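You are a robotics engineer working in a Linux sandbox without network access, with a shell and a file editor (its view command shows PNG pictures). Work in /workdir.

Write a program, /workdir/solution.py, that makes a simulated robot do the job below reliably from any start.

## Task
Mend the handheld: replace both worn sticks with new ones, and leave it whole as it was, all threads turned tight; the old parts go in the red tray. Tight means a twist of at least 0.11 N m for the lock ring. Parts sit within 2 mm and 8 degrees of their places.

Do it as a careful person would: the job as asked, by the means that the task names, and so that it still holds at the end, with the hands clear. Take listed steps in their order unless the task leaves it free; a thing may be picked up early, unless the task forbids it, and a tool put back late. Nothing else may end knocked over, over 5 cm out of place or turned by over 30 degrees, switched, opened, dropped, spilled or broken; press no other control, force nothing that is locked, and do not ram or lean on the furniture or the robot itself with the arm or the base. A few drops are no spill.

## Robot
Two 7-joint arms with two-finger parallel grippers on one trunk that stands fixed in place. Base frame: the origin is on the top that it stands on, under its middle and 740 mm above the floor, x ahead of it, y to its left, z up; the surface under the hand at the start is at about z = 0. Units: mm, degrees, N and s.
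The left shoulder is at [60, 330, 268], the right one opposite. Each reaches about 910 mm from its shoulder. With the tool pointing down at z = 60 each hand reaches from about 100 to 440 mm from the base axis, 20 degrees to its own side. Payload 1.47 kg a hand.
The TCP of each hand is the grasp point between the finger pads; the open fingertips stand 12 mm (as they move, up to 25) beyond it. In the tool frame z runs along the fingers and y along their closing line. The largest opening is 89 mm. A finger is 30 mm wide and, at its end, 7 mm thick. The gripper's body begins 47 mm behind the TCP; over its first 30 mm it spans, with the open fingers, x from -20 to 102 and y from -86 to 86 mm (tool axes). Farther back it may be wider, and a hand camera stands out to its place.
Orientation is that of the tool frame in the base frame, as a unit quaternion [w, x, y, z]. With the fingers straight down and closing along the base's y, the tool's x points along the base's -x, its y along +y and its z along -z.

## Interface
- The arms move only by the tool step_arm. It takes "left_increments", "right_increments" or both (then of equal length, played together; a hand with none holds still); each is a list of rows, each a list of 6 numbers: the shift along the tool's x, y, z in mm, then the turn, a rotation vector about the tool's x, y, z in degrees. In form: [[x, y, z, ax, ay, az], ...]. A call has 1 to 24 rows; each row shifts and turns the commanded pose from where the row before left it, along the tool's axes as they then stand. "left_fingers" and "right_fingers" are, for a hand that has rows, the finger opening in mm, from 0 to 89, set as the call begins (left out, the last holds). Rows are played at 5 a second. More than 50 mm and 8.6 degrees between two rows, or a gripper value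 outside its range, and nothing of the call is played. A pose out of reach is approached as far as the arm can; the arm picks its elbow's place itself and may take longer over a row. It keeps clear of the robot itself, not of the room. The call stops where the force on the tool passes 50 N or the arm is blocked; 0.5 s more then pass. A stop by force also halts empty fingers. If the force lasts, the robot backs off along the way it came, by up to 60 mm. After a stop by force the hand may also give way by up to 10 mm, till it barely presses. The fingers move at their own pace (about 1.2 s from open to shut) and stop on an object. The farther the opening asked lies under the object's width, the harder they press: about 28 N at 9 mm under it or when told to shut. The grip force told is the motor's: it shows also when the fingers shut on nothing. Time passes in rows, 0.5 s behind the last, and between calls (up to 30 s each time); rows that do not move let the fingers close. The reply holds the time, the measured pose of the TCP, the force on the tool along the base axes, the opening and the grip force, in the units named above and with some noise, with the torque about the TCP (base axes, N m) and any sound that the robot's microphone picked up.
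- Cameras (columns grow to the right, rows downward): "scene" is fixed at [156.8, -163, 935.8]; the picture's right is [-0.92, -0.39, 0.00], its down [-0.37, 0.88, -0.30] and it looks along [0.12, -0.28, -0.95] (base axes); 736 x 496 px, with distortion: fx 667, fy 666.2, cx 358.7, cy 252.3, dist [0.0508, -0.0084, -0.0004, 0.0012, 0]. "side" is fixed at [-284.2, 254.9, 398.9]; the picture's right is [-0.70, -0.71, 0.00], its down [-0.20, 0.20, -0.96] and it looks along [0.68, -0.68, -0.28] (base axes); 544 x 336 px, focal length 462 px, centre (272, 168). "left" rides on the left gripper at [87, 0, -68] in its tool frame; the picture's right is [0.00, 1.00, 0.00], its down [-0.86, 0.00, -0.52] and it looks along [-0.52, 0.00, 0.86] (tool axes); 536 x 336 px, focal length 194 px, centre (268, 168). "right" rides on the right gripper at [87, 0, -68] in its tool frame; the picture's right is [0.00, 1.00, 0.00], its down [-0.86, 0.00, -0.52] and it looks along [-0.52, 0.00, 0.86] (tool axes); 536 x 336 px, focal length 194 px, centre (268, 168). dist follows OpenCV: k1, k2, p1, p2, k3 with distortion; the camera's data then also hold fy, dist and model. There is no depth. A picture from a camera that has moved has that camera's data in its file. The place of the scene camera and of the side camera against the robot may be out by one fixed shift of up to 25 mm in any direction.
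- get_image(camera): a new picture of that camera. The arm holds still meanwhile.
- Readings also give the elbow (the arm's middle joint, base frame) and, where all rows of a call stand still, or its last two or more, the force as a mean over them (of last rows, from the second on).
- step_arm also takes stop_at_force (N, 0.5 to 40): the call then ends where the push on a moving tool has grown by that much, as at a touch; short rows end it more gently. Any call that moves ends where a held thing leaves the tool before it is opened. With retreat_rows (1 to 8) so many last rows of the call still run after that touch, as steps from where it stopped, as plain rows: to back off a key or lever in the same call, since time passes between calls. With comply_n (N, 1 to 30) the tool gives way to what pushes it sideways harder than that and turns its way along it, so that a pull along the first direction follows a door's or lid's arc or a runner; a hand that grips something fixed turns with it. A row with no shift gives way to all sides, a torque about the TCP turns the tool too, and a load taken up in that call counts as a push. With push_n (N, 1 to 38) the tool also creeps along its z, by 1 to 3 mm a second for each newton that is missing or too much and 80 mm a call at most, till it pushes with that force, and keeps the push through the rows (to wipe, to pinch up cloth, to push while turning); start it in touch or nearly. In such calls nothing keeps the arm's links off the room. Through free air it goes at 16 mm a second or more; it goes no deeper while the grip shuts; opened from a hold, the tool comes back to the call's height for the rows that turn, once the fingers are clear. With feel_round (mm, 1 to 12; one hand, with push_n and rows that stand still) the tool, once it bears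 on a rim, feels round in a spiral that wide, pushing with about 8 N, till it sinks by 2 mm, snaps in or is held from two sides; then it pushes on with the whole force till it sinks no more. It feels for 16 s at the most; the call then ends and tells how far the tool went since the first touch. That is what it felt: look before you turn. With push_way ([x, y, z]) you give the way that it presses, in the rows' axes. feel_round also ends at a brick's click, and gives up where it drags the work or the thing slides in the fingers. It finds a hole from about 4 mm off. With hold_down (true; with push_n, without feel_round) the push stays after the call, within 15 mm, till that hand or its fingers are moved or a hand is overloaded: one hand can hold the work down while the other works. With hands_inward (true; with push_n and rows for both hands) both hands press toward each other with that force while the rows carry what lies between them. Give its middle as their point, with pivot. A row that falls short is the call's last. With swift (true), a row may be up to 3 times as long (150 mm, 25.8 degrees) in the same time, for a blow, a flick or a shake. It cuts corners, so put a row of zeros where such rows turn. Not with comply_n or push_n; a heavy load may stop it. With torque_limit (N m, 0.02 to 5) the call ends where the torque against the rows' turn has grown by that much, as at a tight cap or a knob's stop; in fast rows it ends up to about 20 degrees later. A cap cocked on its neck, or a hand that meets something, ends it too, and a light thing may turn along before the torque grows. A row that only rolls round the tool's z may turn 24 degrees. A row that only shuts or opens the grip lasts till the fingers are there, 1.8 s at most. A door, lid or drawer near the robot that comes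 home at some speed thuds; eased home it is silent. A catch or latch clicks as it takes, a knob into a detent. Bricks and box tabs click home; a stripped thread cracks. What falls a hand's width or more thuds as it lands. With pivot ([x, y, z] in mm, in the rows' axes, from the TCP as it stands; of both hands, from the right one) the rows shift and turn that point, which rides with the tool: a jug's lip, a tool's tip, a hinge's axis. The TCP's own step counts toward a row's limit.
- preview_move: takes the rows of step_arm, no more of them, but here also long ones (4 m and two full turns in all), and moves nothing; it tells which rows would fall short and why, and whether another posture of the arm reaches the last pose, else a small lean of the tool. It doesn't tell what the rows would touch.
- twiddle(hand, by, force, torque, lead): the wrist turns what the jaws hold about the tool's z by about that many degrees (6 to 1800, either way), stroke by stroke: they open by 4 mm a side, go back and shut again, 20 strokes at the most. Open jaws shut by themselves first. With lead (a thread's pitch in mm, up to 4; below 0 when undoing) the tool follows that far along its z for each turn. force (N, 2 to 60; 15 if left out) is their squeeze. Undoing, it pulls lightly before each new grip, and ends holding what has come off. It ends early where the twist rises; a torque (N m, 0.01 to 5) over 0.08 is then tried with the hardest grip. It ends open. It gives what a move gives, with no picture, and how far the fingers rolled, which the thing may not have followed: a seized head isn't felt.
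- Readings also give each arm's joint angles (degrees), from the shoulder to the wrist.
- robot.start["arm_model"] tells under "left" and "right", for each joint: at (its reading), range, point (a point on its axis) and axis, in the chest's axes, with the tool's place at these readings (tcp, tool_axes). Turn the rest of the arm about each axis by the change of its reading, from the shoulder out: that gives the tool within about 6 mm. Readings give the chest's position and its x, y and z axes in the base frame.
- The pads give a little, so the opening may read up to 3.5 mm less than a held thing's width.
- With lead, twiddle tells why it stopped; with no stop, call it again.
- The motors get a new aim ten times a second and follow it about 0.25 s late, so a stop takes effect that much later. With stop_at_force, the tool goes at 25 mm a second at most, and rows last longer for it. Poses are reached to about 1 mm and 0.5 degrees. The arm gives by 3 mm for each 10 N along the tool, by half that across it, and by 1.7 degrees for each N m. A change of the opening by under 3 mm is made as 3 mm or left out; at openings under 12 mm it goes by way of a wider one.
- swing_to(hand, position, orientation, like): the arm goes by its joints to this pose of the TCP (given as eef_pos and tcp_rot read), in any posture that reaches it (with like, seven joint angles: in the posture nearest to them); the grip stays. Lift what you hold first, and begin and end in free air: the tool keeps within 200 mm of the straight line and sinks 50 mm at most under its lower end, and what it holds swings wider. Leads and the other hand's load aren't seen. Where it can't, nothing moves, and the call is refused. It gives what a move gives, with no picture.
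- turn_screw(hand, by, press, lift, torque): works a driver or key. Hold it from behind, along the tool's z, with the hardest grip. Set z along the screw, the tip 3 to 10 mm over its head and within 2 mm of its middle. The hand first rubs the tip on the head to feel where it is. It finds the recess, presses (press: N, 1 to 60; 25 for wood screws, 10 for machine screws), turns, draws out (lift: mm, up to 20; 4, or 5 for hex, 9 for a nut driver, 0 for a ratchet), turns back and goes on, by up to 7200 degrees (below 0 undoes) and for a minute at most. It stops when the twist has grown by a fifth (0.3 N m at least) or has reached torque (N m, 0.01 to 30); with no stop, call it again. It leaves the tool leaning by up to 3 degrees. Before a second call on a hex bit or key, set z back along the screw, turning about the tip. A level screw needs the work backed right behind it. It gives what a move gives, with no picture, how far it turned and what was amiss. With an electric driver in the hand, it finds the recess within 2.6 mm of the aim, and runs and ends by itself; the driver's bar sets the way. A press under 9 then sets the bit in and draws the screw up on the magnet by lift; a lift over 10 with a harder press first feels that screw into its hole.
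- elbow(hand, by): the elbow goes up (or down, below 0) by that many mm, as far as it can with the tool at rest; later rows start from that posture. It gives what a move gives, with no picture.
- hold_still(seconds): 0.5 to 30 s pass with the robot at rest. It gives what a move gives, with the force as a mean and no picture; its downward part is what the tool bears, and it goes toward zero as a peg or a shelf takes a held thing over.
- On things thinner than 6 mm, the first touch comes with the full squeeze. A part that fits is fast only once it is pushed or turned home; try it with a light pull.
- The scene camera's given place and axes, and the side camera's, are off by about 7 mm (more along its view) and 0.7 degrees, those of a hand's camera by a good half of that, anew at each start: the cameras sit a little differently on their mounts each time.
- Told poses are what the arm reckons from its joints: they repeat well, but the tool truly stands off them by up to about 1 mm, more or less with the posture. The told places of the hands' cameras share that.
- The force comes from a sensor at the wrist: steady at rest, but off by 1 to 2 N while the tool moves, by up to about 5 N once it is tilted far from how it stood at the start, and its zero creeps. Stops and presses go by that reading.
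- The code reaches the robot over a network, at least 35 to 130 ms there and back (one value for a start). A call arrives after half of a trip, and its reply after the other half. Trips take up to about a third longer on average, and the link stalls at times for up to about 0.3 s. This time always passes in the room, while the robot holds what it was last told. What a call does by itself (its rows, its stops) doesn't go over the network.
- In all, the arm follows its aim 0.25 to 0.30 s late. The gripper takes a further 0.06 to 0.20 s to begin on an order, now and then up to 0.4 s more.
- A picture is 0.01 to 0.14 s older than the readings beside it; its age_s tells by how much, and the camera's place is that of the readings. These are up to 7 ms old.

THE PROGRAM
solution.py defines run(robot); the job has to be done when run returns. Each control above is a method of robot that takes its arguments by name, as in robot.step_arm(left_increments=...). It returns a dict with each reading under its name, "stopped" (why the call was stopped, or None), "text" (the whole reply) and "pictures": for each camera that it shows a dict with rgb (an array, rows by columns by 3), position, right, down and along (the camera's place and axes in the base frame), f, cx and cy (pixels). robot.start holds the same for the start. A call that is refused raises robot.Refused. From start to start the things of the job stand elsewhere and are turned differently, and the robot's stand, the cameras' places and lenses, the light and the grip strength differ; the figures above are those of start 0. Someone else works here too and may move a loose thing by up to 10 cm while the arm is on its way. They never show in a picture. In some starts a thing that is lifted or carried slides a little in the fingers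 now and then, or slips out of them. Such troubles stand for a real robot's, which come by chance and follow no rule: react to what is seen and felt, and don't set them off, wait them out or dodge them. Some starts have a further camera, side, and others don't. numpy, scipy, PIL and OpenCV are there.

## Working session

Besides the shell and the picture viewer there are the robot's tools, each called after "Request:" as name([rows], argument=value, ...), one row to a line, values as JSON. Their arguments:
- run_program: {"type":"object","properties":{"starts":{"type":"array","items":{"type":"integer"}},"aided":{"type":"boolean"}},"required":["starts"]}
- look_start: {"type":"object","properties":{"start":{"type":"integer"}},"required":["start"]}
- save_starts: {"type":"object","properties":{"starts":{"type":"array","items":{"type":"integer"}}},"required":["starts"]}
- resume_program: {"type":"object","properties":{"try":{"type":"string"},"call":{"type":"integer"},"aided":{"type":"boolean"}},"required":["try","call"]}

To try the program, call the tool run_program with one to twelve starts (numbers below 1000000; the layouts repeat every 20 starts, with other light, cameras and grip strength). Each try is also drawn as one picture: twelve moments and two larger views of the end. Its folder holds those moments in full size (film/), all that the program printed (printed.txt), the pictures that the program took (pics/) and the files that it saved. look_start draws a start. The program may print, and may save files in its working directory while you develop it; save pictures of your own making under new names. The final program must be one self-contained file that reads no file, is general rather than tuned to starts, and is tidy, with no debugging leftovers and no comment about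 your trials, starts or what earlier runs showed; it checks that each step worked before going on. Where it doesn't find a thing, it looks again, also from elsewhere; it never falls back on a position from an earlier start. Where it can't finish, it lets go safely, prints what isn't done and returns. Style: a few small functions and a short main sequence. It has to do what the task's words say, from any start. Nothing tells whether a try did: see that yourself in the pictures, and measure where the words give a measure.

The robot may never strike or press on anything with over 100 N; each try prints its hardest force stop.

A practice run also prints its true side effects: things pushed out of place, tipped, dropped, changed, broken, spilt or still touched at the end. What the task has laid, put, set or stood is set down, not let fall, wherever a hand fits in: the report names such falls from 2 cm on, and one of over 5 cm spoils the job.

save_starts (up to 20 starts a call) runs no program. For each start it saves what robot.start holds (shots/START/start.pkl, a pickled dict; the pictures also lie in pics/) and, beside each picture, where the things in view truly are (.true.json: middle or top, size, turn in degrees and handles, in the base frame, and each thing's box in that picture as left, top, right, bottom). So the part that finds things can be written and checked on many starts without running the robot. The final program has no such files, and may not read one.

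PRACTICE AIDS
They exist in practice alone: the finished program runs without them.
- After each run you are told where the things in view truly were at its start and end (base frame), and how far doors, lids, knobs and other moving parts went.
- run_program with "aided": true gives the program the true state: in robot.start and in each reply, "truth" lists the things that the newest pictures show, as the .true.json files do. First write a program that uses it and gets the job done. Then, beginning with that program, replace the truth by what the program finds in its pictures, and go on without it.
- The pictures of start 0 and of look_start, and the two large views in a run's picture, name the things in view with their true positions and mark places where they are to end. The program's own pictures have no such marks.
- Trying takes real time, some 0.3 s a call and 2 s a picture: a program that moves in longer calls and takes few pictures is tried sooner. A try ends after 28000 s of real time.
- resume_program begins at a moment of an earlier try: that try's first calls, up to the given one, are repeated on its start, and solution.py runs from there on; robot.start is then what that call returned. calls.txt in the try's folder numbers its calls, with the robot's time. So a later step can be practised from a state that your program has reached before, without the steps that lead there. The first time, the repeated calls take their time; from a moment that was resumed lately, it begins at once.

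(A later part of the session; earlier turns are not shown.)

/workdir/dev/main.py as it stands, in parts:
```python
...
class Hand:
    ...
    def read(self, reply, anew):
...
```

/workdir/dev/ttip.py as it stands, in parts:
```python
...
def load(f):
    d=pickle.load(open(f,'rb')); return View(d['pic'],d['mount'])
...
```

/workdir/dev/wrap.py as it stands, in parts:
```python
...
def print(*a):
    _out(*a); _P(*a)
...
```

View /workdir/runs/049_start341/film.png

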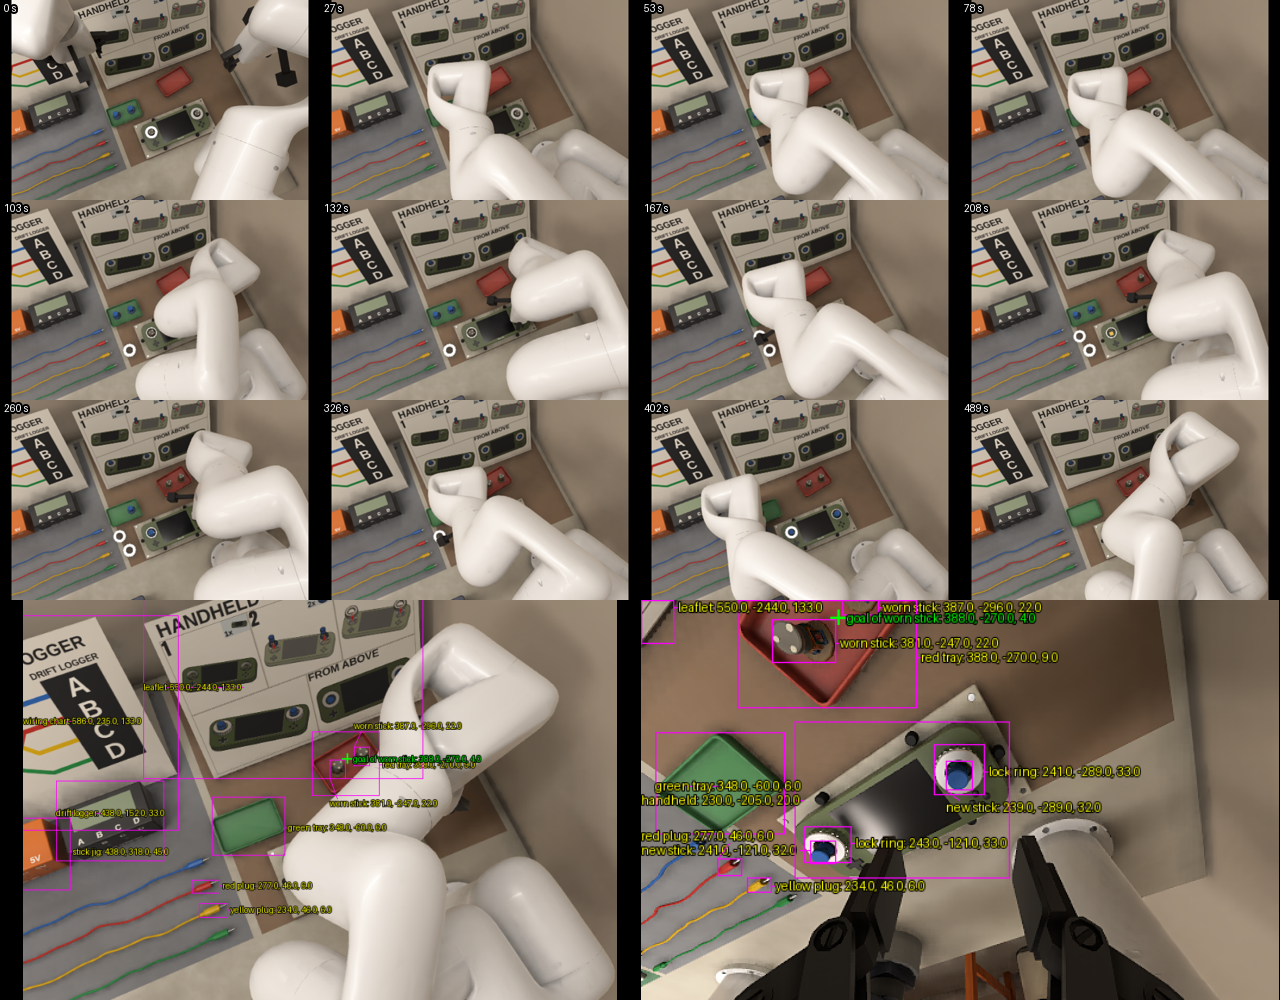

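```bash
cd /workdir; cp dev/main.py dev/main_v7.py; cp dev/main.py solution.py; python -c "import ast,sys; ast.parse(open('solution.py').read())"; python -m pyflakes solution.py 2>&1 | head; wc -l solution.py; ls dev; cat dev/exp8.py
```

```text
python3.13: No module named pyflakes
803 solution.py
aided.py
base.py
e1.py
e10.py
e11.py
e12.py
e13.py
e14.py
e2.py
e3.py
e4.py
e5.py
e6.py
e7.py
e8.py
e9.py
exp1.py
exp10.py
exp11.py
exp12.py
exp13.py
exp14.py
exp2.py
exp3.py
exp4.py
exp5.py
exp6.py
exp7.py
exp8.py
exp9.py
k1.py
k2.py
k3.py
kin.py
lay.py
main.py
main_v1.py
main_v2.py
main_v3.py
main_v4.py
main_v5.py
main_v6.py
main_v7.py
mont.py
mounts.pk
moves.py
ortho.py
plan.py
poses.py
rdata.py
show.py
slides.py
t1.py
t2.py
tfall.py
tplan.py
tpose.py
ttip.py
ttip2.py
tv1.py
tv2.py
tv3.py
tv4.py
tv5.py
vis.py
wrap.py

# deliberate drops
_rng = {}
_go = Hand.go
_plan = {}
def _drop(self):
    w = self.width
    self.robot.step_arm(right_increments=STILL[:1], right_fingers=w + 6)
    _S['r'] = r = self.robot.step_arm(right_increments=STILL[:1], right_fingers=0)
    _out('DROPPED', self.load.name, self.place)
def go(self, xy, z, yaw=None, **k):
    if self.side == 'right' and self.load and self.load.name in _plan:
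        nth, how = _plan[self.load.name]
        vertical = apart(xy, self.aim) < 3 and z > self.aim[2] + 15
        far = apart(xy, self.aim) > 40
        if (how == 'lift' and vertical) or (how != 'lift' and far):
            if nth == 0:
                del _plan[self.load.name]
                if how == 'lift': _go(self, xy, self.aim[2] + 28, yaw, **k)
                else: _go(self, self.aim[:2] + how * (xy[:2] - self.aim[:2]), z, None if yaw is None else self.yaw + how * (yaw - self.yaw), **k)
                _drop(self)
            else: _plan[self.load.name] = (nth - 1, how)
    return _go(self, xy, z, yaw, **k)
Hand.go = go
_run2 = run
def run(robot):
    r = np.random.default_rng(int(abs(sum(robot.start['right_eef_pos'])) * 10))
    _plan['worn stick'] = (int(r.integers(2)), 'lift' if r.random() < 0.5 else r.uniform(0.1, 0.9))
    _plan['new stick'] = (int(r.integers(2)), 'lift' if r.random() < 0.4 else r.uniform(0.1, 0.95))
    _out('PLAN', _plan)
    _run2(robot)
```

Request:
run_program(starts=[352,353,354,355,356,357,358,359,360,361,362,363])

```text
start 352: the program ran to its end; ended at 505 s after 336 calls; force stops 0; side effects: none; picture: runs/050_start352/film.png
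truly, at the start (base frame, mm): new stick middle [348.0, -74.0, 22.0], turned -85.0 degrees; new stick middle [353.0, -127.0, 22.0], turned -85.0 degrees; lock ring middle [242.0, -121.0, 33.0], turned -90.0 degrees; lock ring middle [242.0, -289.0, 33.0], turned -90.0 degrees; worn stick middle [240.0, -121.0, 32.0], turned -90.0 degrees; worn stick middle [240.0, -289.0, 32.0], turned -90.0 degrees; red tray top [378.0, -336.0, 4.0], turned -109.0 degrees; leaflet middle [559.0, -251.0, 133.0], turned -92.0 degrees; drift logger middle [438.0, 152.0, 33.0], turned -90.0 degrees; green tray middle [353.0, -100.0, 6.0], turned -85.0 degrees; blue plug middle [320.0, 46.0, 6.0], turned -180.0 degrees; wiring chart middle [586.0, 235.0, 133.0], turned -90.0 degrees; red tray middle [378.0, -336.0, 9.0], turned -109.0 degrees; red plug middle [277.0, 46.0, 6.0], turned -180.0 degrees; handheld middle [230.0, -205.0, 20.0], turned -90.0 degrees; yellow plug middle [234.0, 46.0, 6.0], turned -180.0 degrees
truly, at the end (base frame, mm): new stick middle [241.0, -121.0, 32.0], turned -90.0 degrees; new stick middle [239.0, -288.0, 32.0], turned -90.0 degrees; lock ring middle [243.0, -121.0, 33.0], turned -59.0 degrees; lock ring middle [241.0, -289.0, 33.0], turned -59.0 degrees; worn stick middle [367.0, -360.0, 22.0], turned -156.0 degrees; worn stick middle [384.0, -313.0, 22.0], turned -119.0 degrees; red tray top [378.0, -336.0, 4.0], turned -109.0 degrees; handheld middle [230.0, -205.0, 20.0], turned -90.0 degrees; red tray middle [378.0, -336.0, 9.0], turned -109.0 degrees; green tray middle [353.0, -101.0, 6.0], turned -85.0 degrees; leaflet middle [559.0, -251.0, 133.0], turned -92.0 degrees; stick jig middle [438.0, 318.0, 45.0], turned -90.0 degrees; drift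 logger middle [438.0, 152.0, 33.0], turned -90.0 degrees; yellow plug middle [234.0, 46.0, 6.0], turned -180.0 degrees; red plug middle [277.0, 46.0, 6.0], turned -180.0 degrees; wiring chart middle [586.0, 235.0, 133.0], turned -90.0 degrees
Both sticks are replaced and both lock rings are tight.

start 353: the program ran to its end; ended at 495 s after 338 calls; force stops 0; side effects: none; picture: runs/050_start353/film.png
truly, at the start (base frame, mm): new stick middle [305.0, -76.0, 22.0], turned -93.0 degrees; new stick middle [302.0, -130.0, 22.0], turned -93.0 degrees; lock ring middle [192.0, -121.0, 33.0], turned -90.0 degrees; lock ring middle [192.0, -289.0, 33.0], turned -90.0 degrees; worn stick middle [190.0, -121.0, 32.0], turned -90.0 degrees; worn stick middle [190.0, -289.0, 32.0], turned -90.0 degrees; red tray top [289.0, -251.0, 4.0], turned -80.0 degrees; leaflet middle [475.0, -247.0, 133.0], turned -86.0 degrees; red tray middle [289.0, -251.0, 9.0], turned -80.0 degrees; green tray middle [305.0, -103.0, 6.0], turned -93.0 degrees; handheld middle [180.0, -205.0, 20.0], turned -90.0 degrees; drift logger middle [388.0, 152.0, 33.0], turned -90.0 degrees; wiring chart middle [536.0, 235.0, 133.0], turned -90.0 degrees; blue plug middle [270.0, 45.0, 6.0], turned -180.0 degrees; red plug middle [227.0, 45.0, 6.0], turned -180.0 degrees
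truly, at the end (base frame, mm): new stick middle [189.0, -289.0, 32.0], turned -91.0 degrees; new stick middle [190.0, -121.0, 32.0], turned -90.0 degrees; lock ring middle [193.0, -121.0, 33.0], turned -35.0 degrees; lock ring middle [191.0, -289.0, 33.0], turned -68.0 degrees; worn stick middle [292.0, -278.0, 22.0], turned -144.0 degrees; worn stick middle [283.0, -229.0, 22.0], turned -104.0 degrees; red tray top [289.0, -251.0, 4.0], turned -80.0 degrees; handheld middle [180.0, -205.0, 20.0], turned -90.0 degrees; red tray middle [289.0, -251.0, 9.0], turned -80.0 degrees; green tray middle [305.0, -103.0, 6.0], turned -93.0 degrees; leaflet middle [475.0, -247.0, 133.0], turned -86.0 degrees; stick jig middle [388.0, 318.0, 45.0], turned -90.0 degrees; wiring chart middle [536.0, 235.0, 133.0], turned -90.0 degrees; drift logger middle [388.0, 152.0, 33.0], turned -90.0 degrees; yellow plug middle [184.0, 45.0, 6.0], turned -180.0 degrees; red plug middle [227.0, 45.0, 6.0], turned -180.0 degrees
Both sticks are replaced and both lock rings are tight.

start 354: the program ran to its end; ended at 487 s after 346 calls; force stops 0; side effects: none; picture: runs/050_start354/film.png
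truly, at the start (base frame, mm): new stick middle [383.0, -72.0, 22.0], turned -71.0 degrees; new stick middle [400.0, -124.0, 22.0], turned -71.0 degrees; lock ring middle [242.0, -121.0, 33.0], turned -90.0 degrees; lock ring middle [242.0, -289.0, 33.0], turned -90.0 degrees; worn stick middle [240.0, -121.0, 32.0], turned -90.0 degrees; worn stick middle [240.0, -289.0, 32.0], turned -90.0 degrees; red tray top [368.0, -250.0, 4.0], turned 52.0 degrees; drift logger middle [438.0, 152.0, 33.0], turned -90.0 degrees; green tray middle [393.0, -97.0, 6.0], turned -71.0 degrees; red tray middle [368.0, -250.0, 9.0], turned 52.0 degrees; blue plug middle [320.0, 46.0, 6.0], turned -180.0 degrees; leaflet middle [571.0, -264.0, 133.0], turned -92.0 degrees; wiring chart middle [586.0, 235.0, 133.0], turned -90.0 degrees; red plug middle [277.0, 46.0, 6.0], turned -180.0 degrees; handheld middle [230.0, -205.0, 20.0], turned -90.0 degrees; yellow plug middle [234.0, 46.0, 6.0], turned -180.0 degrees
truly, at the end (base frame, mm): new stick middle [241.0, -122.0, 32.0], turned -91.0 degrees; new stick middle [239.0, -289.0, 32.0], turned -91.0 degrees; lock ring middle [243.0, -121.0, 33.0], turned -46.0 degrees; lock ring middle [241.0, -289.0, 33.0], turned -58.0 degrees; worn stick middle [350.0, -270.0, 22.0], turned -140.0 degrees; worn stick middle [381.0, -233.0, 22.0], turned -103.0 degrees; red tray top [368.0, -250.0, 4.0], turned 52.0 degrees; handheld middle [230.0, -205.0, 20.0], turned -90.0 degrees; red tray middle [368.0, -250.0, 9.0], turned 52.0 degrees; green tray middle [393.0, -97.0, 6.0], turned -71.0 degrees; leaflet middle [571.0, -264.0, 133.0], turned -92.0 degrees; stick jig middle [438.0, 318.0, 45.0], turned -90.0 degrees; drift logger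 middle [438.0, 152.0, 33.0], turned -90.0 degrees; wiring chart middle [586.0, 235.0, 133.0], turned -90.0 degrees; yellow plug middle [234.0, 46.0, 6.0], turned -180.0 degrees; red plug middle [277.0, 46.0, 6.0], turned -180.0 degrees
Both sticks are replaced and both lock rings are tight.

start 355: the program ran to its end; ended at 520 s after 358 calls; force stops 0; side effects: none; picture: runs/050_start355/film.png
truly, at the start (base frame, mm): new stick middle [341.0, -77.0, 22.0], turned -83.0 degrees; new stick middle [348.0, -131.0, 22.0], turned -83.0 degrees; lock ring middle [242.0, -121.0, 33.0], turned -90.0 degrees; lock ring middle [242.0, -289.0, 33.0], turned -90.0 degrees; worn stick middle [240.0, -121.0, 32.0], turned -90.0 degrees; worn stick middle [240.0, -289.0, 32.0], turned -90.0 degrees; red tray top [357.0, -260.0, 4.0], turned -90.0 degrees; leaflet middle [514.0, -226.0, 133.0], turned -88.0 degrees; green tray middle [346.0, -104.0, 6.0], turned -83.0 degrees; blue plug middle [320.0, 46.0, 6.0], turned -180.0 degrees; red tray middle [357.0, -260.0, 9.0], turned -90.0 degrees; red plug middle [277.0, 46.0, 6.0], turned -180.0 degrees; drift logger middle [438.0, 152.0, 33.0], turned -90.0 degrees; yellow plug middle [234.0, 46.0, 6.0], turned -180.0 degrees; handheld middle [230.0, -205.0, 20.0], turned -90.0 degrees; green plug middle [191.0, 46.0, 6.0], turned -180.0 degrees
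truly, at the end (base frame, mm): new stick middle [240.0, -289.0, 32.0], turned -91.0 degrees; new stick middle [241.0, -121.0, 32.0], turned -90.0 degrees; lock ring middle [243.0, -121.0, 33.0], turned -73.0 degrees; lock ring middle [242.0, -289.0, 33.0], turned -55.0 degrees; worn stick middle [355.0, -286.0, 22.0], turned -141.0 degrees; worn stick middle [355.0, -237.0, 22.0], turned -104.0 degrees; red tray top [357.0, -260.0, 4.0], turned -90.0 degrees; handheld middle [230.0, -205.0, 20.0], turned -90.0 degrees; red tray middle [357.0, -260.0, 9.0], turned -90.0 degrees; green tray middle [346.0, -104.0, 6.0], turned -83.0 degrees; leaflet middle [514.0, -226.0, 133.0], turned -88.0 degrees; stick jig middle [438.0, 318.0, 45.0], turned -90.0 degrees; drift logger middle [438.0, 152.0, 33.0], turned -90.0 degrees; yellow plug middle [234.0, 46.0, 6.0], turned -180.0 degrees; wiring chart middle [586.0, 235.0, 133.0], turned -90.0 degrees; red plug middle [277.0, 46.0, 6.0], turned -180.0 degrees
fit_ring: the lock ring is not in the fingers
Both sticks are replaced and both lock rings are tight.

start 356: the program ran to its end; ended at 499 s after 336 calls; force stops 0; side effects: none; picture: runs/050_start356/film.png
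truly, at the start (base frame, mm): new stick middle [407.0, -118.0, 22.0], turned -98.0 degrees; new stick middle [399.0, -172.0, 22.0], turned -98.0 degrees; lock ring middle [292.0, -171.0, 33.0], turned -90.0 degrees; lock ring middle [292.0, -339.0, 33.0], turned -90.0 degrees; worn stick middle [290.0, -171.0, 32.0], turned -90.0 degrees; worn stick middle [290.0, -339.0, 32.0], turned -90.0 degrees; red tray top [396.0, -337.0, 4.0], turned -94.0 degrees; blue plug middle [370.0, -5.0, 6.0], turned -180.0 degrees; green tray middle [405.0, -145.0, 6.0], turned -98.0 degrees; drift logger middle [488.0, 102.0, 33.0], turned -90.0 degrees; red plug middle [327.0, -5.0, 6.0], turned -180.0 degrees; leaflet middle [571.0, -261.0, 133.0], turned -87.0 degrees; yellow plug middle [284.0, -5.0, 6.0], turned -180.0 degrees; green plug middle [241.0, -5.0, 6.0], turned -180.0 degrees; wiring chart middle [636.0, 185.0, 133.0], turned -90.0 degrees; handheld middle [280.0, -255.0, 20.0], turned -90.0 degrees
truly, at the end (base frame, mm): new stick middle [290.0, -171.0, 32.0], turned -91.0 degrees; new stick middle [289.0, -339.0, 32.0], turned -91.0 degrees; lock ring middle [293.0, -171.0, 33.0], turned -57.0 degrees; lock ring middle [291.0, -339.0, 33.0], turned -63.0 degrees; worn stick middle [393.0, -364.0, 22.0], turned -141.0 degrees; worn stick middle [395.0, -314.0, 22.0], turned -104.0 degrees; red tray top [396.0, -337.0, 4.0], turned -94.0 degrees; handheld middle [280.0, -255.0, 20.0], turned -90.0 degrees; red tray middle [396.0, -337.0, 9.0], turned -94.0 degrees; green tray middle [405.0, -145.0, 6.0], turned -98.0 degrees; leaflet middle [571.0, -261.0, 133.0], turned -87.0 degrees; stick jig middle [488.0, 268.0, 45.0], turned -90.0 degrees; yellow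 plug middle [284.0, -5.0, 6.0], turned -180.0 degrees; red plug middle [327.0, -5.0, 6.0], turned -180.0 degrees; green plug middle [241.0, -5.0, 6.0], turned -180.0 degrees; blue plug middle [370.0, -5.0, 6.0], turned -180.0 degrees
Both sticks are replaced and both lock rings are tight.

start 357: the program ran to its end; ended at 489 s after 334 calls; force stops 0; side effects: none; picture: runs/050_start357/film.png
truly, at the start (base frame, mm): new stick middle [360.0, -78.0, 22.0], turned -97.0 degrees; new stick middle [353.0, -131.0, 22.0], turned -97.0 degrees; lock ring middle [242.0, -121.0, 33.0], turned -90.0 degrees; lock ring middle [242.0, -289.0, 33.0], turned -90.0 degrees; worn stick middle [240.0, -121.0, 32.0], turned -90.0 degrees; worn stick middle [240.0, -289.0, 32.0], turned -90.0 degrees; red tray top [363.0, -280.0, 4.0], turned -86.0 degrees; green tray middle [358.0, -105.0, 6.0], turned -97.0 degrees; leaflet middle [537.0, -216.0, 133.0], turned -94.0 degrees; blue plug middle [320.0, 46.0, 6.0], turned -180.0 degrees; red tray middle [363.0, -280.0, 9.0], turned -86.0 degrees; red plug middle [277.0, 46.0, 6.0], turned -180.0 degrees; drift logger middle [438.0, 152.0, 33.0], turned -90.0 degrees; handheld middle [230.0, -205.0, 20.0], turned -90.0 degrees; yellow plug middle [234.0, 46.0, 6.0], turned -180.0 degrees; green plug middle [191.0, 46.0, 6.0], turned -180.0 degrees
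truly, at the end (base frame, mm): new stick middle [240.0, -289.0, 32.0], turned -90.0 degrees; new stick middle [240.0, -121.0, 32.0], turned -88.0 degrees; lock ring middle [243.0, -121.0, 33.0], turned -35.0 degrees; lock ring middle [242.0, -289.0, 33.0], turned -59.0 degrees; worn stick middle [363.0, -306.0, 22.0], turned -144.0 degrees; worn stick middle [361.0, -257.0, 22.0], turned -108.0 degrees; red tray top [363.0, -280.0, 4.0], turned -86.0 degrees; handheld middle [230.0, -205.0, 20.0], turned -90.0 degrees; red tray middle [363.0, -280.0, 9.0], turned -86.0 degrees; green tray middle [358.0, -105.0, 6.0], turned -97.0 degrees; leaflet middle [537.0, -216.0, 133.0], turned -94.0 degrees; stick jig middle [438.0, 318.0, 45.0], turned -90.0 degrees; drift logger middle [438.0, 152.0, 33.0], turned -90.0 degrees; yellow plug middle [234.0, 46.0, 6.0], turned -180.0 degrees; wiring chart middle [586.0, 235.0, 133.0], turned -90.0 degrees; red plug middle [277.0, 46.0, 6.0], turned -180.0 degrees
Both sticks are replaced and both lock rings are tight.

start 358: the program ran to its end; ended at 478 s after 337 calls; force stops 0; side effects: none; picture: runs/050_start358/film.png
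truly, at the start (base frame, mm): new stick middle [360.0, -188.0, 22.0], turned -99.0 degrees; new stick middle [352.0, -242.0, 22.0], turned -99.0 degrees; lock ring middle [242.0, -171.0, 33.0], turned -90.0 degrees; lock ring middle [242.0, -339.0, 33.0], turned -90.0 degrees; worn stick middle [240.0, -171.0, 32.0], turned -90.0 degrees; worn stick middle [240.0, -339.0, 32.0], turned -90.0 degrees; red tray top [354.0, -376.0, 4.0], turned 81.0 degrees; red tray middle [354.0, -376.0, 9.0], turned 81.0 degrees; handheld middle [230.0, -255.0, 20.0], turned -90.0 degrees; leaflet middle [523.0, -255.0, 133.0], turned -91.0 degrees; blue plug middle [320.0, -4.0, 6.0], turned -180.0 degrees; green tray middle [358.0, -215.0, 6.0], turned -99.0 degrees; red plug middle [277.0, -4.0, 6.0], turned -180.0 degrees; drift logger middle [438.0, 102.0, 33.0], turned -90.0 degrees; yellow plug middle [234.0, -4.0, 6.0], turned -180.0 degrees; green plug middle [191.0, -4.0, 6.0], turned -180.0 degrees
truly, at the end (base frame, mm): new stick middle [240.0, -170.0, 32.0], turned -91.0 degrees; new stick middle [239.0, -339.0, 32.0], turned -91.0 degrees; lock ring middle [243.0, -171.0, 33.0], turned -59.0 degrees; lock ring middle [241.0, -339.0, 33.0], turned -63.0 degrees; worn stick middle [347.0, -402.0, 22.0], turned -155.0 degrees; worn stick middle [356.0, -353.0, 22.0], turned -111.0 degrees; red tray top [354.0, -376.0, 4.0], turned 81.0 degrees; handheld middle [230.0, -254.0, 20.0], turned -90.0 degrees; red tray middle [354.0, -376.0, 9.0], turned 81.0 degrees; green tray middle [358.0, -215.0, 6.0], turned -99.0 degrees; leaflet middle [523.0, -255.0, 133.0], turned -91.0 degrees; stick jig middle [438.0, 268.0, 45.0], turned -90.0 degrees; yellow plug middle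 [234.0, -4.0, 6.0], turned -180.0 degrees; red plug middle [277.0, -4.0, 6.0], turned -180.0 degrees; green plug middle [191.0, -4.0, 6.0], turned -180.0 degrees; blue plug middle [320.0, -4.0, 6.0], turned -180.0 degrees
Both sticks are replaced and both lock rings are tight.

start 359: the program ran to its end; ended at 490 s after 345 calls; force stops 0; side effects: none; picture: runs/050_start359/film.png
truly, at the start (base frame, mm): new stick middle [373.0, -160.0, 22.0], turned -97.0 degrees; new stick middle [367.0, -214.0, 22.0], turned -97.0 degrees; lock ring middle [242.0, -171.0, 33.0], turned -90.0 degrees; lock ring middle [242.0, -339.0, 33.0], turned -90.0 degrees; worn stick middle [240.0, -171.0, 32.0], turned -90.0 degrees; worn stick middle [240.0, -339.0, 32.0], turned -90.0 degrees; red tray top [351.0, -372.0, 4.0], turned 94.0 degrees; red tray middle [351.0, -372.0, 9.0], turned 94.0 degrees; handheld middle [230.0, -255.0, 20.0], turned -90.0 degrees; leaflet middle [527.0, -318.0, 133.0], turned -90.0 degrees; drift logger middle [438.0, 102.0, 33.0], turned -90.0 degrees; green tray middle [372.0, -187.0, 6.0], turned -97.0 degrees; wiring chart middle [586.0, 185.0, 133.0], turned -90.0 degrees; blue plug middle [320.0, -4.0, 6.0], turned -180.0 degrees; red plug middle [277.0, -4.0, 6.0], turned -180.0 degrees; yellow plug middle [234.0, -4.0, 6.0], turned -180.0 degrees
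truly, at the end (base frame, mm): new stick middle [240.0, -171.0, 32.0], turned -90.0 degrees; new stick middle [240.0, -338.0, 32.0], turned -90.0 degrees; lock ring middle [243.0, -171.0, 33.0], turned -33.0 degrees; lock ring middle [241.0, -339.0, 33.0], turned -64.0 degrees; worn stick middle [350.0, -397.0, 22.0], turned -154.0 degrees; worn stick middle [347.0, -348.0, 22.0], turned -110.0 degrees; red tray top [351.0, -372.0, 4.0], turned 94.0 degrees; handheld middle [230.0, -254.0, 20.0], turned -90.0 degrees; red tray middle [351.0, -372.0, 9.0], turned 94.0 degrees; green tray middle [372.0, -187.0, 6.0], turned -97.0 degrees; leaflet middle [527.0, -318.0, 133.0], turned -90.0 degrees; stick jig middle [438.0, 268.0, 45.0], turned -90.0 degrees; yellow plug middle [234.0, -4.0, 6.0], turned -180.0 degrees; red plug middle [277.0, -4.0, 6.0], turned -180.0 degrees; blue plug middle [320.0, -4.0, 6.0], turned -180.0 degrees; wiring chart middle [586.0, 185.0, 133.0], turned -90.0 degrees
Both sticks are replaced and both lock rings are tight.

start 360: the program ran to its end; ended at 503 s after 348 calls; force stops 0; side effects: none; picture: runs/050_start360/film.png
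truly, at the start (base frame, mm): new stick middle [344.0, -170.0, 22.0], turned -70.0 degrees; new stick middle [363.0, -220.0, 22.0], turned -70.0 degrees; lock ring middle [242.0, -221.0, 33.0], turned -90.0 degrees; lock ring middle [242.0, -389.0, 33.0], turned -90.0 degrees; worn stick middle [240.0, -221.0, 32.0], turned -90.0 degrees; worn stick middle [240.0, -389.0, 32.0], turned -90.0 degrees; red tray top [378.0, -414.0, 4.0], turned -91.0 degrees; leaflet middle [568.0, -348.0, 133.0], turned -88.0 degrees; red tray middle [378.0, -414.0, 9.0], turned -91.0 degrees; drift logger middle [438.0, 52.0, 33.0], turned -90.0 degrees; blue plug middle [320.0, -55.0, 6.0], turned -180.0 degrees; red plug middle [277.0, -55.0, 6.0], turned -180.0 degrees; green tray middle [355.0, -194.0, 6.0], turned -70.0 degrees; yellow plug middle [234.0, -55.0, 6.0], turned -180.0 degrees; wiring chart middle [586.0, 135.0, 133.0], turned -90.0 degrees; green plug middle [191.0, -55.0, 6.0], turned -180.0 degrees
truly, at the end (base frame, mm): new stick middle [239.0, -390.0, 32.0], turned -90.0 degrees; new stick middle [241.0, -221.0, 32.0], turned -90.0 degrees; lock ring middle [243.0, -221.0, 33.0], turned -60.0 degrees; lock ring middle [241.0, -389.0, 33.0], turned -60.0 degrees; worn stick middle [376.0, -439.0, 22.0], turned -151.0 degrees; worn stick middle [377.0, -390.0, 22.0], turned -102.0 degrees; red tray top [378.0, -414.0, 4.0], turned -91.0 degrees; handheld middle [230.0, -305.0, 20.0], turned -90.0 degrees; red tray middle [378.0, -414.0, 9.0], turned -91.0 degrees; green tray middle [357.0, -197.0, 6.0], turned -69.0 degrees; leaflet middle [568.0, -348.0, 133.0], turned -88.0 degrees; stick jig middle [438.0, 218.0, 45.0], turned -90.0 degrees; yellow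 plug middle [234.0, -55.0, 6.0], turned -180.0 degrees; red plug middle [277.0, -55.0, 6.0], turned -180.0 degrees; green plug middle [191.0, -55.0, 6.0], turned -180.0 degrees; blue plug middle [320.0, -55.0, 6.0], turned -180.0 degrees
Both sticks are replaced and both lock rings are tight.

start 361: the program ran to its end; ended at 481 s after 336 calls; force stops 0; side effects: none; picture: runs/050_start361/film.png
truly, at the start (base frame, mm): new stick middle [347.0, -33.0, 22.0], turned -90.0 degrees; new stick middle [346.0, -87.0, 22.0], turned -90.0 degrees; lock ring middle [242.0, -121.0, 33.0], turned -90.0 degrees; lock ring middle [242.0, -289.0, 33.0], turned -90.0 degrees; worn stick middle [240.0, -121.0, 32.0], turned -90.0 degrees; worn stick middle [240.0, -289.0, 32.0], turned -90.0 degrees; red tray top [388.0, -269.0, 4.0], turned -80.0 degrees; green tray middle [348.0, -60.0, 6.0], turned -90.0 degrees; leaflet middle [550.0, -244.0, 133.0], turned -90.0 degrees; blue plug middle [320.0, 46.0, 6.0], turned -180.0 degrees; red tray middle [388.0, -269.0, 9.0], turned -80.0 degrees; red plug middle [277.0, 46.0, 6.0], turned -180.0 degrees; drift logger middle [438.0, 152.0, 33.0], turned -90.0 degrees; yellow plug middle [234.0, 46.0, 6.0], turned -180.0 degrees; handheld middle [230.0, -205.0, 20.0], turned -90.0 degrees; green plug middle [191.0, 46.0, 6.0], turned -180.0 degrees
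truly, at the end (base frame, mm): new stick middle [241.0, -120.0, 32.0], turned -90.0 degrees; new stick middle [240.0, -289.0, 32.0], turned -91.0 degrees; lock ring middle [243.0, -121.0, 33.0], turned -36.0 degrees; lock ring middle [241.0, -289.0, 33.0], turned -60.0 degrees; worn stick middle [390.0, -297.0, 22.0], turned -143.0 degrees; worn stick middle [381.0, -247.0, 22.0], turned -107.0 degrees; red tray top [388.0, -269.0, 4.0], turned -80.0 degrees; handheld middle [230.0, -205.0, 20.0], turned -90.0 degrees; red tray middle [388.0, -269.0, 9.0], turned -80.0 degrees; green tray middle [349.0, -60.0, 6.0], turned -90.0 degrees; leaflet middle [550.0, -244.0, 133.0], turned -90.0 degrees; stick jig middle [438.0, 318.0, 45.0], turned -90.0 degrees; drift logger middle [438.0, 152.0, 33.0], turned -90.0 degrees; yellow plug middle [234.0, 46.0, 6.0], turned -180.0 degrees; wiring chart middle [586.0, 235.0, 133.0], turned -90.0 degrees; red plug middle [277.0, 46.0, 6.0], turned -180.0 degrees
Both sticks are replaced and both lock rings are tight.

start 362: the program ran to its end; ended at 503 s after 337 calls; force stops 0; side effects: none; picture: runs/050_start362/film.png
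truly, at the start (base frame, mm): new stick middle [352.0, -82.0, 22.0], turned -71.0 degrees; new stick middle [369.0, -133.0, 22.0], turned -71.0 degrees; lock ring middle [242.0, -121.0, 33.0], turned -90.0 degrees; lock ring middle [242.0, -289.0, 33.0], turned -90.0 degrees; worn stick middle [240.0, -121.0, 32.0], turned -90.0 degrees; worn stick middle [240.0, -289.0, 32.0], turned -90.0 degrees; red tray top [394.0, -251.0, 4.0], turned 149.0 degrees; red tray middle [394.0, -251.0, 9.0], turned 149.0 degrees; handheld middle [230.0, -205.0, 20.0], turned -90.0 degrees; green tray middle [362.0, -107.0, 6.0], turned -71.0 degrees; blue plug middle [320.0, 46.0, 6.0], turned -180.0 degrees; leaflet middle [584.0, -235.0, 133.0], turned -90.0 degrees; red plug middle [277.0, 46.0, 6.0], turned -180.0 degrees; drift logger middle [438.0, 152.0, 33.0], turned -90.0 degrees; yellow plug middle [234.0, 46.0, 6.0], turned -180.0 degrees; green plug middle [191.0, 46.0, 6.0], turned -180.0 degrees
truly, at the end (base frame, mm): new stick middle [239.0, -289.0, 32.0], turned -91.0 degrees; new stick middle [241.0, -120.0, 32.0], turned -90.0 degrees; lock ring middle [243.0, -121.0, 33.0], turned -57.0 degrees; lock ring middle [241.0, -289.0, 33.0], turned -59.0 degrees; worn stick middle [414.0, -265.0, 22.0], turned -141.0 degrees; worn stick middle [373.0, -240.0, 22.0], turned -104.0 degrees; red tray top [394.0, -251.0, 4.0], turned 149.0 degrees; handheld middle [230.0, -204.0, 20.0], turned -90.0 degrees; red tray middle [394.0, -251.0, 9.0], turned 149.0 degrees; green tray middle [362.0, -107.0, 6.0], turned -71.0 degrees; stick jig middle [438.0, 318.0, 45.0], turned -90.0 degrees; leaflet middle [584.0, -235.0, 133.0], turned -90.0 degrees; drift logger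 middle [438.0, 152.0, 33.0], turned -90.0 degrees; yellow plug middle [234.0, 46.0, 6.0], turned -180.0 degrees; wiring chart middle [586.0, 235.0, 133.0], turned -90.0 degrees; red plug middle [277.0, 46.0, 6.0], turned -180.0 degrees
Both sticks are replaced and both lock rings are tight.

start 363: the program ran to its end; ended at 497 s after 344 calls; force stops 0; side effects: none; picture: runs/050_start363/film.png
truly, at the start (base frame, mm): new stick middle [439.0, -237.0, 22.0], turned -96.0 degrees; new stick middle [434.0, -291.0, 22.0], turned -96.0 degrees; lock ring middle [292.0, -221.0, 33.0], turned -90.0 degrees; lock ring middle [292.0, -389.0, 33.0], turned -90.0 degrees; worn stick middle [290.0, -221.0, 32.0], turned -90.0 degrees; worn stick middle [290.0, -389.0, 32.0], turned -90.0 degrees; red tray top [418.0, -424.0, 4.0], turned 87.0 degrees; red tray middle [418.0, -424.0, 9.0], turned 87.0 degrees; leaflet middle [619.0, -331.0, 133.0], turned -89.0 degrees; drift logger middle [488.0, 52.0, 33.0], turned -90.0 degrees; wiring chart middle [636.0, 135.0, 133.0], turned -90.0 degrees; blue plug middle [370.0, -54.0, 6.0], turned -180.0 degrees; green tray middle [438.0, -264.0, 6.0], turned -96.0 degrees; red plug middle [327.0, -54.0, 6.0], turned -180.0 degrees; handheld middle [280.0, -305.0, 20.0], turned -90.0 degrees; stick jig middle [488.0, 218.0, 45.0], turned -90.0 degrees
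truly, at the end (base frame, mm): new stick middle [291.0, -220.0, 32.0], turned -91.0 degrees; new stick middle [289.0, -389.0, 32.0], turned -90.0 degrees; lock ring middle [293.0, -221.0, 33.0], turned -67.0 degrees; lock ring middle [291.0, -389.0, 33.0], turned -54.0 degrees; worn stick middle [414.0, -450.0, 22.0], turned -145.0 degrees; worn stick middle [418.0, -401.0, 22.0], turned -106.0 degrees; red tray top [418.0, -424.0, 4.0], turned 87.0 degrees; handheld middle [280.0, -304.0, 20.0], turned -90.0 degrees; red tray middle [418.0, -424.0, 9.0], turned 87.0 degrees; green tray middle [438.0, -264.0, 6.0], turned -96.0 degrees; leaflet middle [619.0, -331.0, 133.0], turned -89.0 degrees; stick jig middle [488.0, 218.0, 45.0], turned -90.0 degrees; yellow plug middle [284.0, -54.0, 6.0], turned -180.0 degrees; red plug middle [327.0, -54.0, 6.0], turned -180.0 degrees; green plug middle [241.0, -54.0, 6.0], turned -180.0 degrees; blue plug middle [370.0, -54.0, 6.0], turned -180.0 degrees
Both sticks are replaced and both lock rings are tight.
```

```bash
cd /workdir; cmp solution.py dev/main.py && echo same; cmp solution.py runs/050_start355/solution.py && echo same; ls runs/050_start355 runs/050_start355/pics | head -120; head -5 runs/050_start355/calls.txt | cut -c1-250; grep -n -E "get_image" runs/050_start355/calls.txt | cut -c1-100 | tail -32
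```

```text
same
same
runs/050_start355:
calls.txt
film
film.png
pics
printed.txt
solution.py

runs/050_start355/pics:
000_left.json
000_left.png
000_right.json
000_right.png
000_scene.json
000_scene.png
000_side.json
000_side.png
014_right.json
014_right.png
016_right.json
016_right.png
018_right.json
018_right.png
021_right.json
021_right.png
023_right.json
023_right.png
025_right.json
025_right.png
028_right.json
028_right.png
030_right.json
030_right.png
065_right.json
065_right.png
074_right.json
074_right.png
076_right.json
076_right.png
079_right.json
079_right.png
081_right.json
081_right.png
115_right.json
115_right.png
123_right.json
123_right.png
125_right.json
125_right.png
129_right.json
129_right.png
131_right.json
131_right.png
133_right.json
133_right.png
141_right.json
141_right.png
150_right.json
150_right.png
153_right.json
153_right.png
155_right.json
155_right.png
157_right.json
157_right.png
165_right.json
165_right.png
174_right.json
174_right.png
176_right.json
176_right.png
178_right.json
178_right.png
179_right.json
179_right.png
183_right.json
183_right.png
185_right.json
185_right.png
187_right.json
187_right.png
200_right.json
200_right.png
202_right.json
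202_right.png
204_right.json
204_right.png
207_right.json
207_right.png
208_right.json
208_right.png
211_right.json
211_right.png
213_right.json
213_right.png
215_right.json
215_right.png
228_right.json
228_right.png
230_right.json
230_right.png
233_right.json
233_right.png
235_right.json
235_right.png
237_right.json
237_right.png
239_right.json
239_right.png
249_right.json
249_right.png
251_right.json
251_right.png
254_right.json
254_right.png
256_right.json
256_right.png
258_right.json
258_right.png
261_right.json
1 1.0 s step_arm
2 4.1 s step_arm
3 5.4 s step_arm
4 10.0 s swing_to
5 12.7 s swing_to
153:153 221.2 s get_image
155:155 222.9 s get_image
157:157 225.9 s get_image
169:169 240.4 s get_image
171:171 243.5 s get_image
173:173 245.3 s get_image
175:175 248.3 s get_image
176:176 248.4 s get_image
179:179 251.2 s get_image
181:181 253.1 s get_image
183:183 256.1 s get_image
195:195 272.0 s get_image
197:197 275.0 s get_image
199:199 276.8 s get_image
201:201 280.0 s get_image
203:203 281.4 s get_image
205:205 284.4 s get_image
214:214 295.8 s get_image
216:216 298.8 s get_image
219:219 301.1 s get_image
221:221 303.2 s get_image
223:223 305.2 s get_image
225:225 321.0 s get_image
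227:227 324.0 s get_image
285:285 411.0 s get_image
287:287 414.0 s get_image
289:289 415.9 s get_image
291:291 418.9 s get_image
293:293 421.5 s get_image
295:295 424.6 s get_image
354:354 515.4 s get_image
356:356 518.4 s get_image
```

View /workdir/runs/050_start355/film.png

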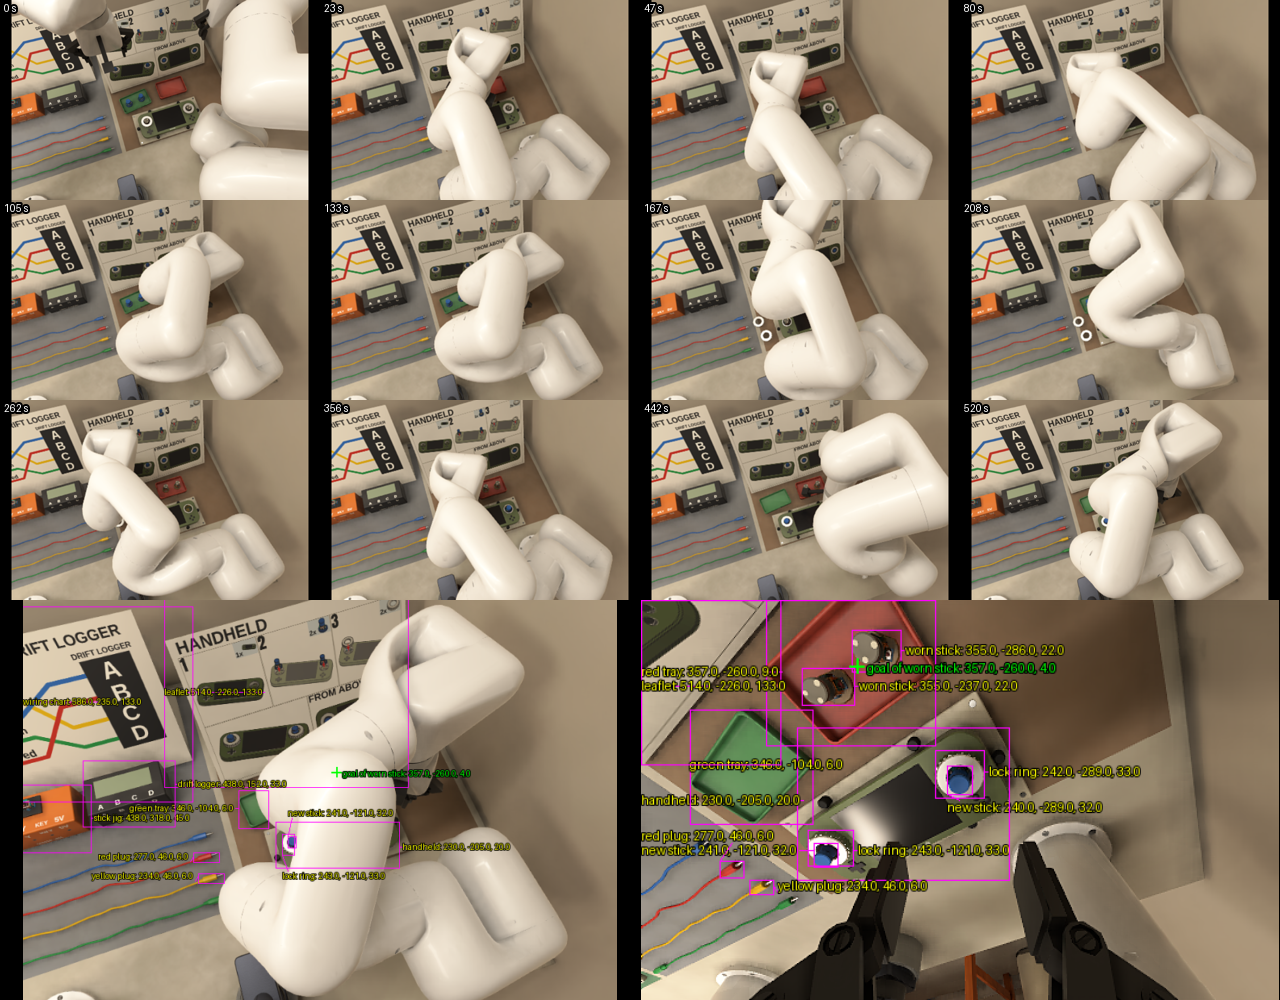

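```bash
cd /workdir; sed -n 203,230p runs/050_start355/calls.txt; python - <<'E'
from PIL import Image, ImageDraw
import glob,json
fs=sorted(glob.glob('runs/050_start355/pics/*_right.png'))
names=[f for f in fs if 233<=int(f.split('/')[-1][:3])<=263]
print(names)
W,H=536,336
im=Image.new('RGB',(W*3,H*((len(names)+2)//3)))
for i,f in enumerate(names):
    p=Image.open(f).convert('RGB'); j=json.load(open(f[:-4]+'.json'))
    ImageDraw.Draw(p).text((4,4),f.split('/')[-1]+str([round(x) for x in j['position']]),fill=(255,255,0))
    im.paste(p,(W*(i%3),H*(i//3)))
im.save('v/a.png')
E
```

```text
203 281.4 s get_image
204 284.4 s step_arm
205 284.4 s get_image
206 286.2 s step_arm
207 287.2 s step_arm
208 289.3 s step_arm
209 290.7 s step_arm
210 292.1 s step_arm
211 293.2 s step_arm
212 294.0 s step_arm
213 295.7 s step_arm
214 295.8 s get_image
215 298.7 s step_arm
216 298.8 s get_image
217 299.7 s step_arm
218 301.1 s step_arm
219 301.1 s get_image
220 303.1 s step_arm
221 303.2 s get_image
222 305.1 s step_arm
223 305.2 s get_image
224 320.9 s step_arm
225 321.0 s get_image
226 324.0 s step_arm
227 324.0 s get_image
228 325.8 s step_arm
229 326.8 s step_arm
230 328.9 s step_arm
['runs/050_start355/pics/233_right.png', 'runs/050_start355/pics/235_right.png', 'runs/050_start355/pics/237_right.png', 'runs/050_start355/pics/239_right.png', 'runs/050_start355/pics/249_right.png', 'runs/050_start355/pics/251_right.png', 'runs/050_start355/pics/254_right.png', 'runs/050_start355/pics/256_right.png', 'runs/050_start355/pics/258_right.png', 'runs/050_start355/pics/261_right.png', 'runs/050_start355/pics/263_right.png']
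```

View /workdir/v/a.png

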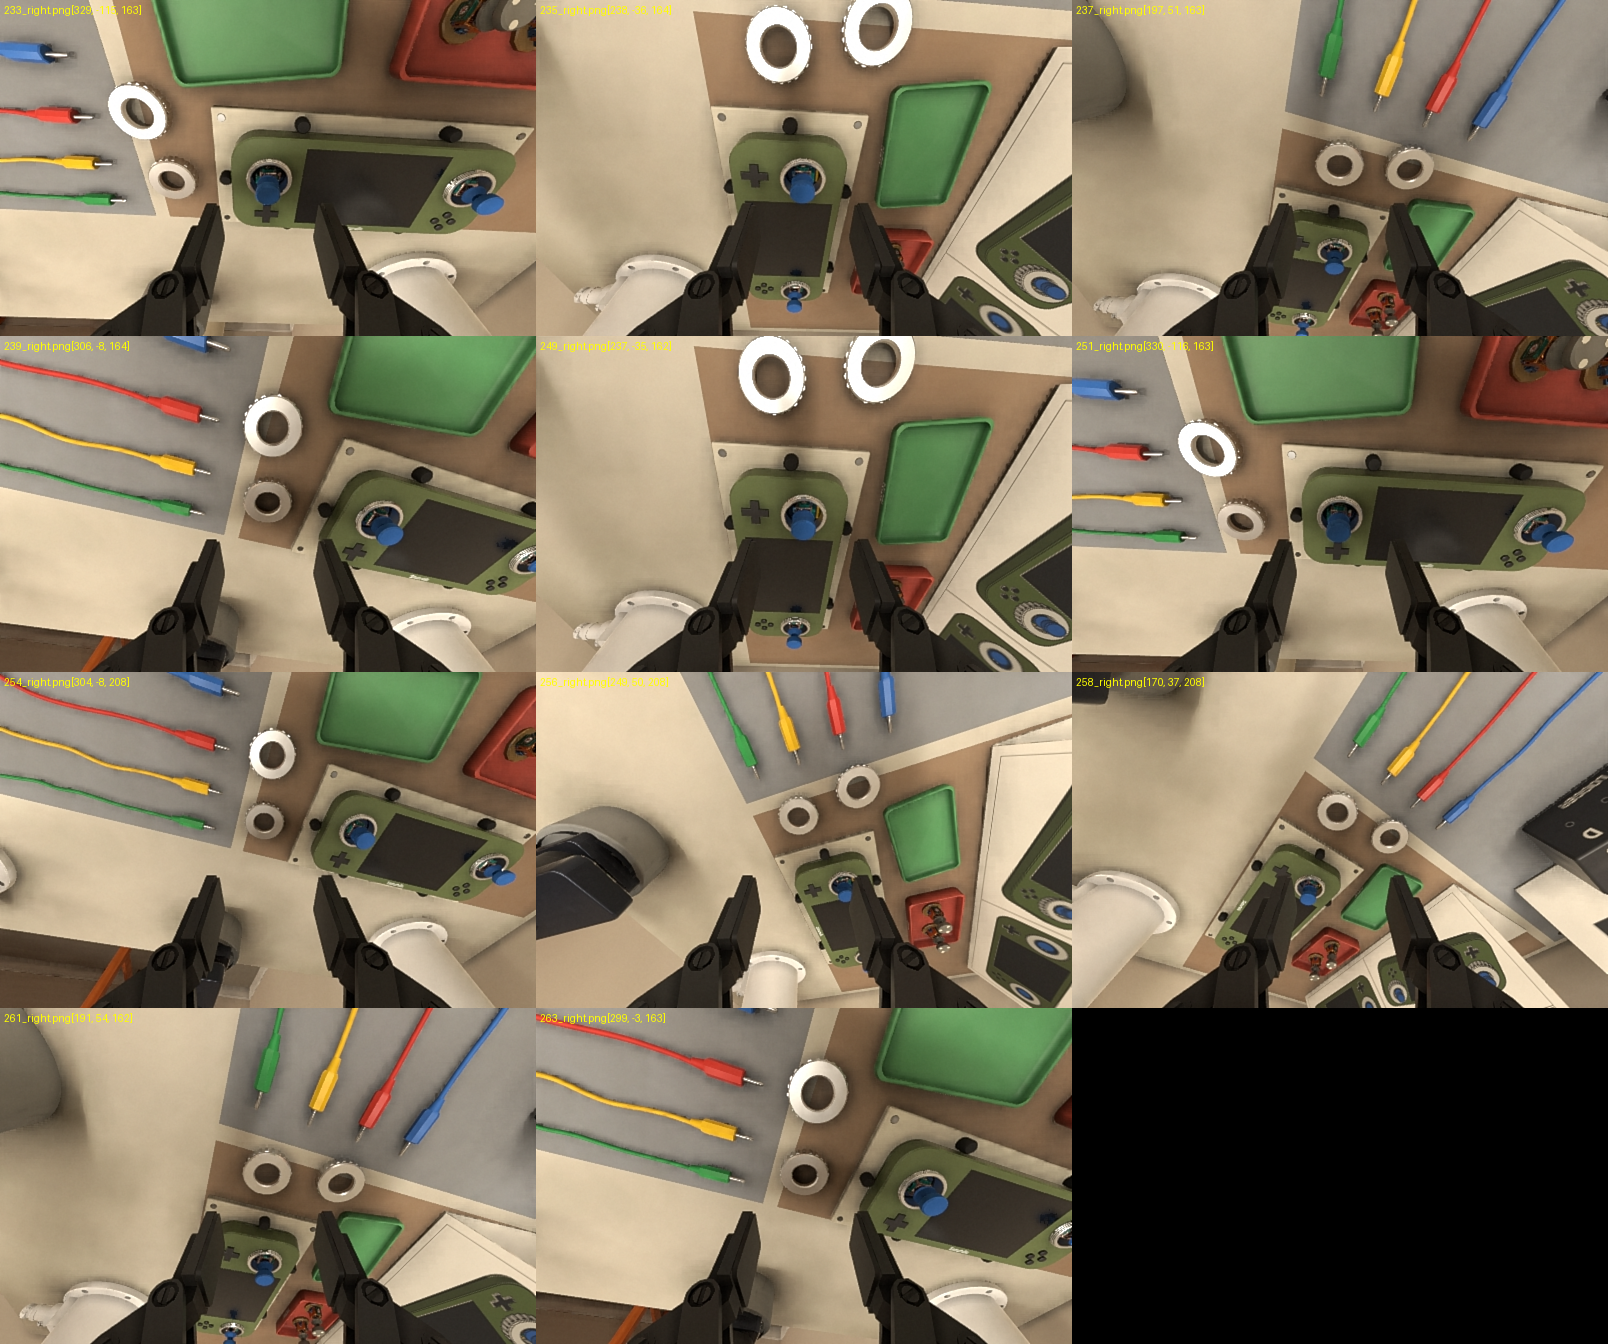

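```bash
cd /workdir; python - <<'E'
import ast,re,collections
src=open('solution.py').read(); t=ast.parse(src)
words=collections.Counter(re.findall(r'[A-Za-z_]\w*',src))
defs=[n.name for n in ast.walk(t) if isinstance(n,(ast.FunctionDef,ast.ClassDef))]
defs+=[n.id for n in ast.walk(t) if isinstance(n,ast.Name) and isinstance(n.ctx,ast.Store)]
defs+=[a.asname or a.name for n in ast.walk(t) if isinstance(n,(ast.Import,ast.ImportFrom)) for a in n.names]
print('used once:',sorted({d for d in defs if words[d]<2}))
print('longest functions:',sorted(((n.end_lineno-n.lineno+1,n.name) for n in ast.walk(t) if isinstance(n,ast.FunctionDef)),reverse=True)[:6])
E
grep -nE "open\(|pickle|truth|DEV|imwrite|\.save" solution.py; grep -n "#" solution.py | grep -v -- "-----"
```

```text
used once: ['chain', 'run']
longest functions: [(25, 'fit_new_stick'), (23, 'unfold'), (21, 'take_off_ring'), (21, 'plan_postures'), (20, 'screw_on'), (18, 'step')]
15:NEAREST = 131  # to the shoulder's axis, for the hand
19:LOOKOUTS = ((70, 20, -175), (20, 110, -110), (20, -60, -90), (50, 0, 0))  # x, y from the work, yaw
25:COLLAR_TOP, RING_TIGHT, RING_PARKED = 32, 38, 11  # heights of top faces
27:CAP_OFFSET = np.array([-0.5, 1.3])  # from the stick's axis, with its flat toward +x
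29:RING_LOOSE, RING_GRIP = 52, 30  # openings between strokes and during them
30:TIGHT = 0.22  # N m, twice what is asked
89:# edges: (radius, sign of the shade's step outward); least: lowest score that counts as seen;
90:# widths: what the grip may read when it holds the part; depth: height of the TCP over the top
91:# face when gripped; carry: its height when carrying
220:        rows[:, :3] = np.diff(rows[:, :3].cumsum(0).round(1), axis=0, prepend=0)  # shifts count in tenths
637:    if loose:  # at the thread's very start it jams, unless it is turned in first
639:    for stroke in range(8 * loose, 18):  # the short first stroke makes the thread end within a stroke
751:        else:  # its flat may face anywhere after a fall
```

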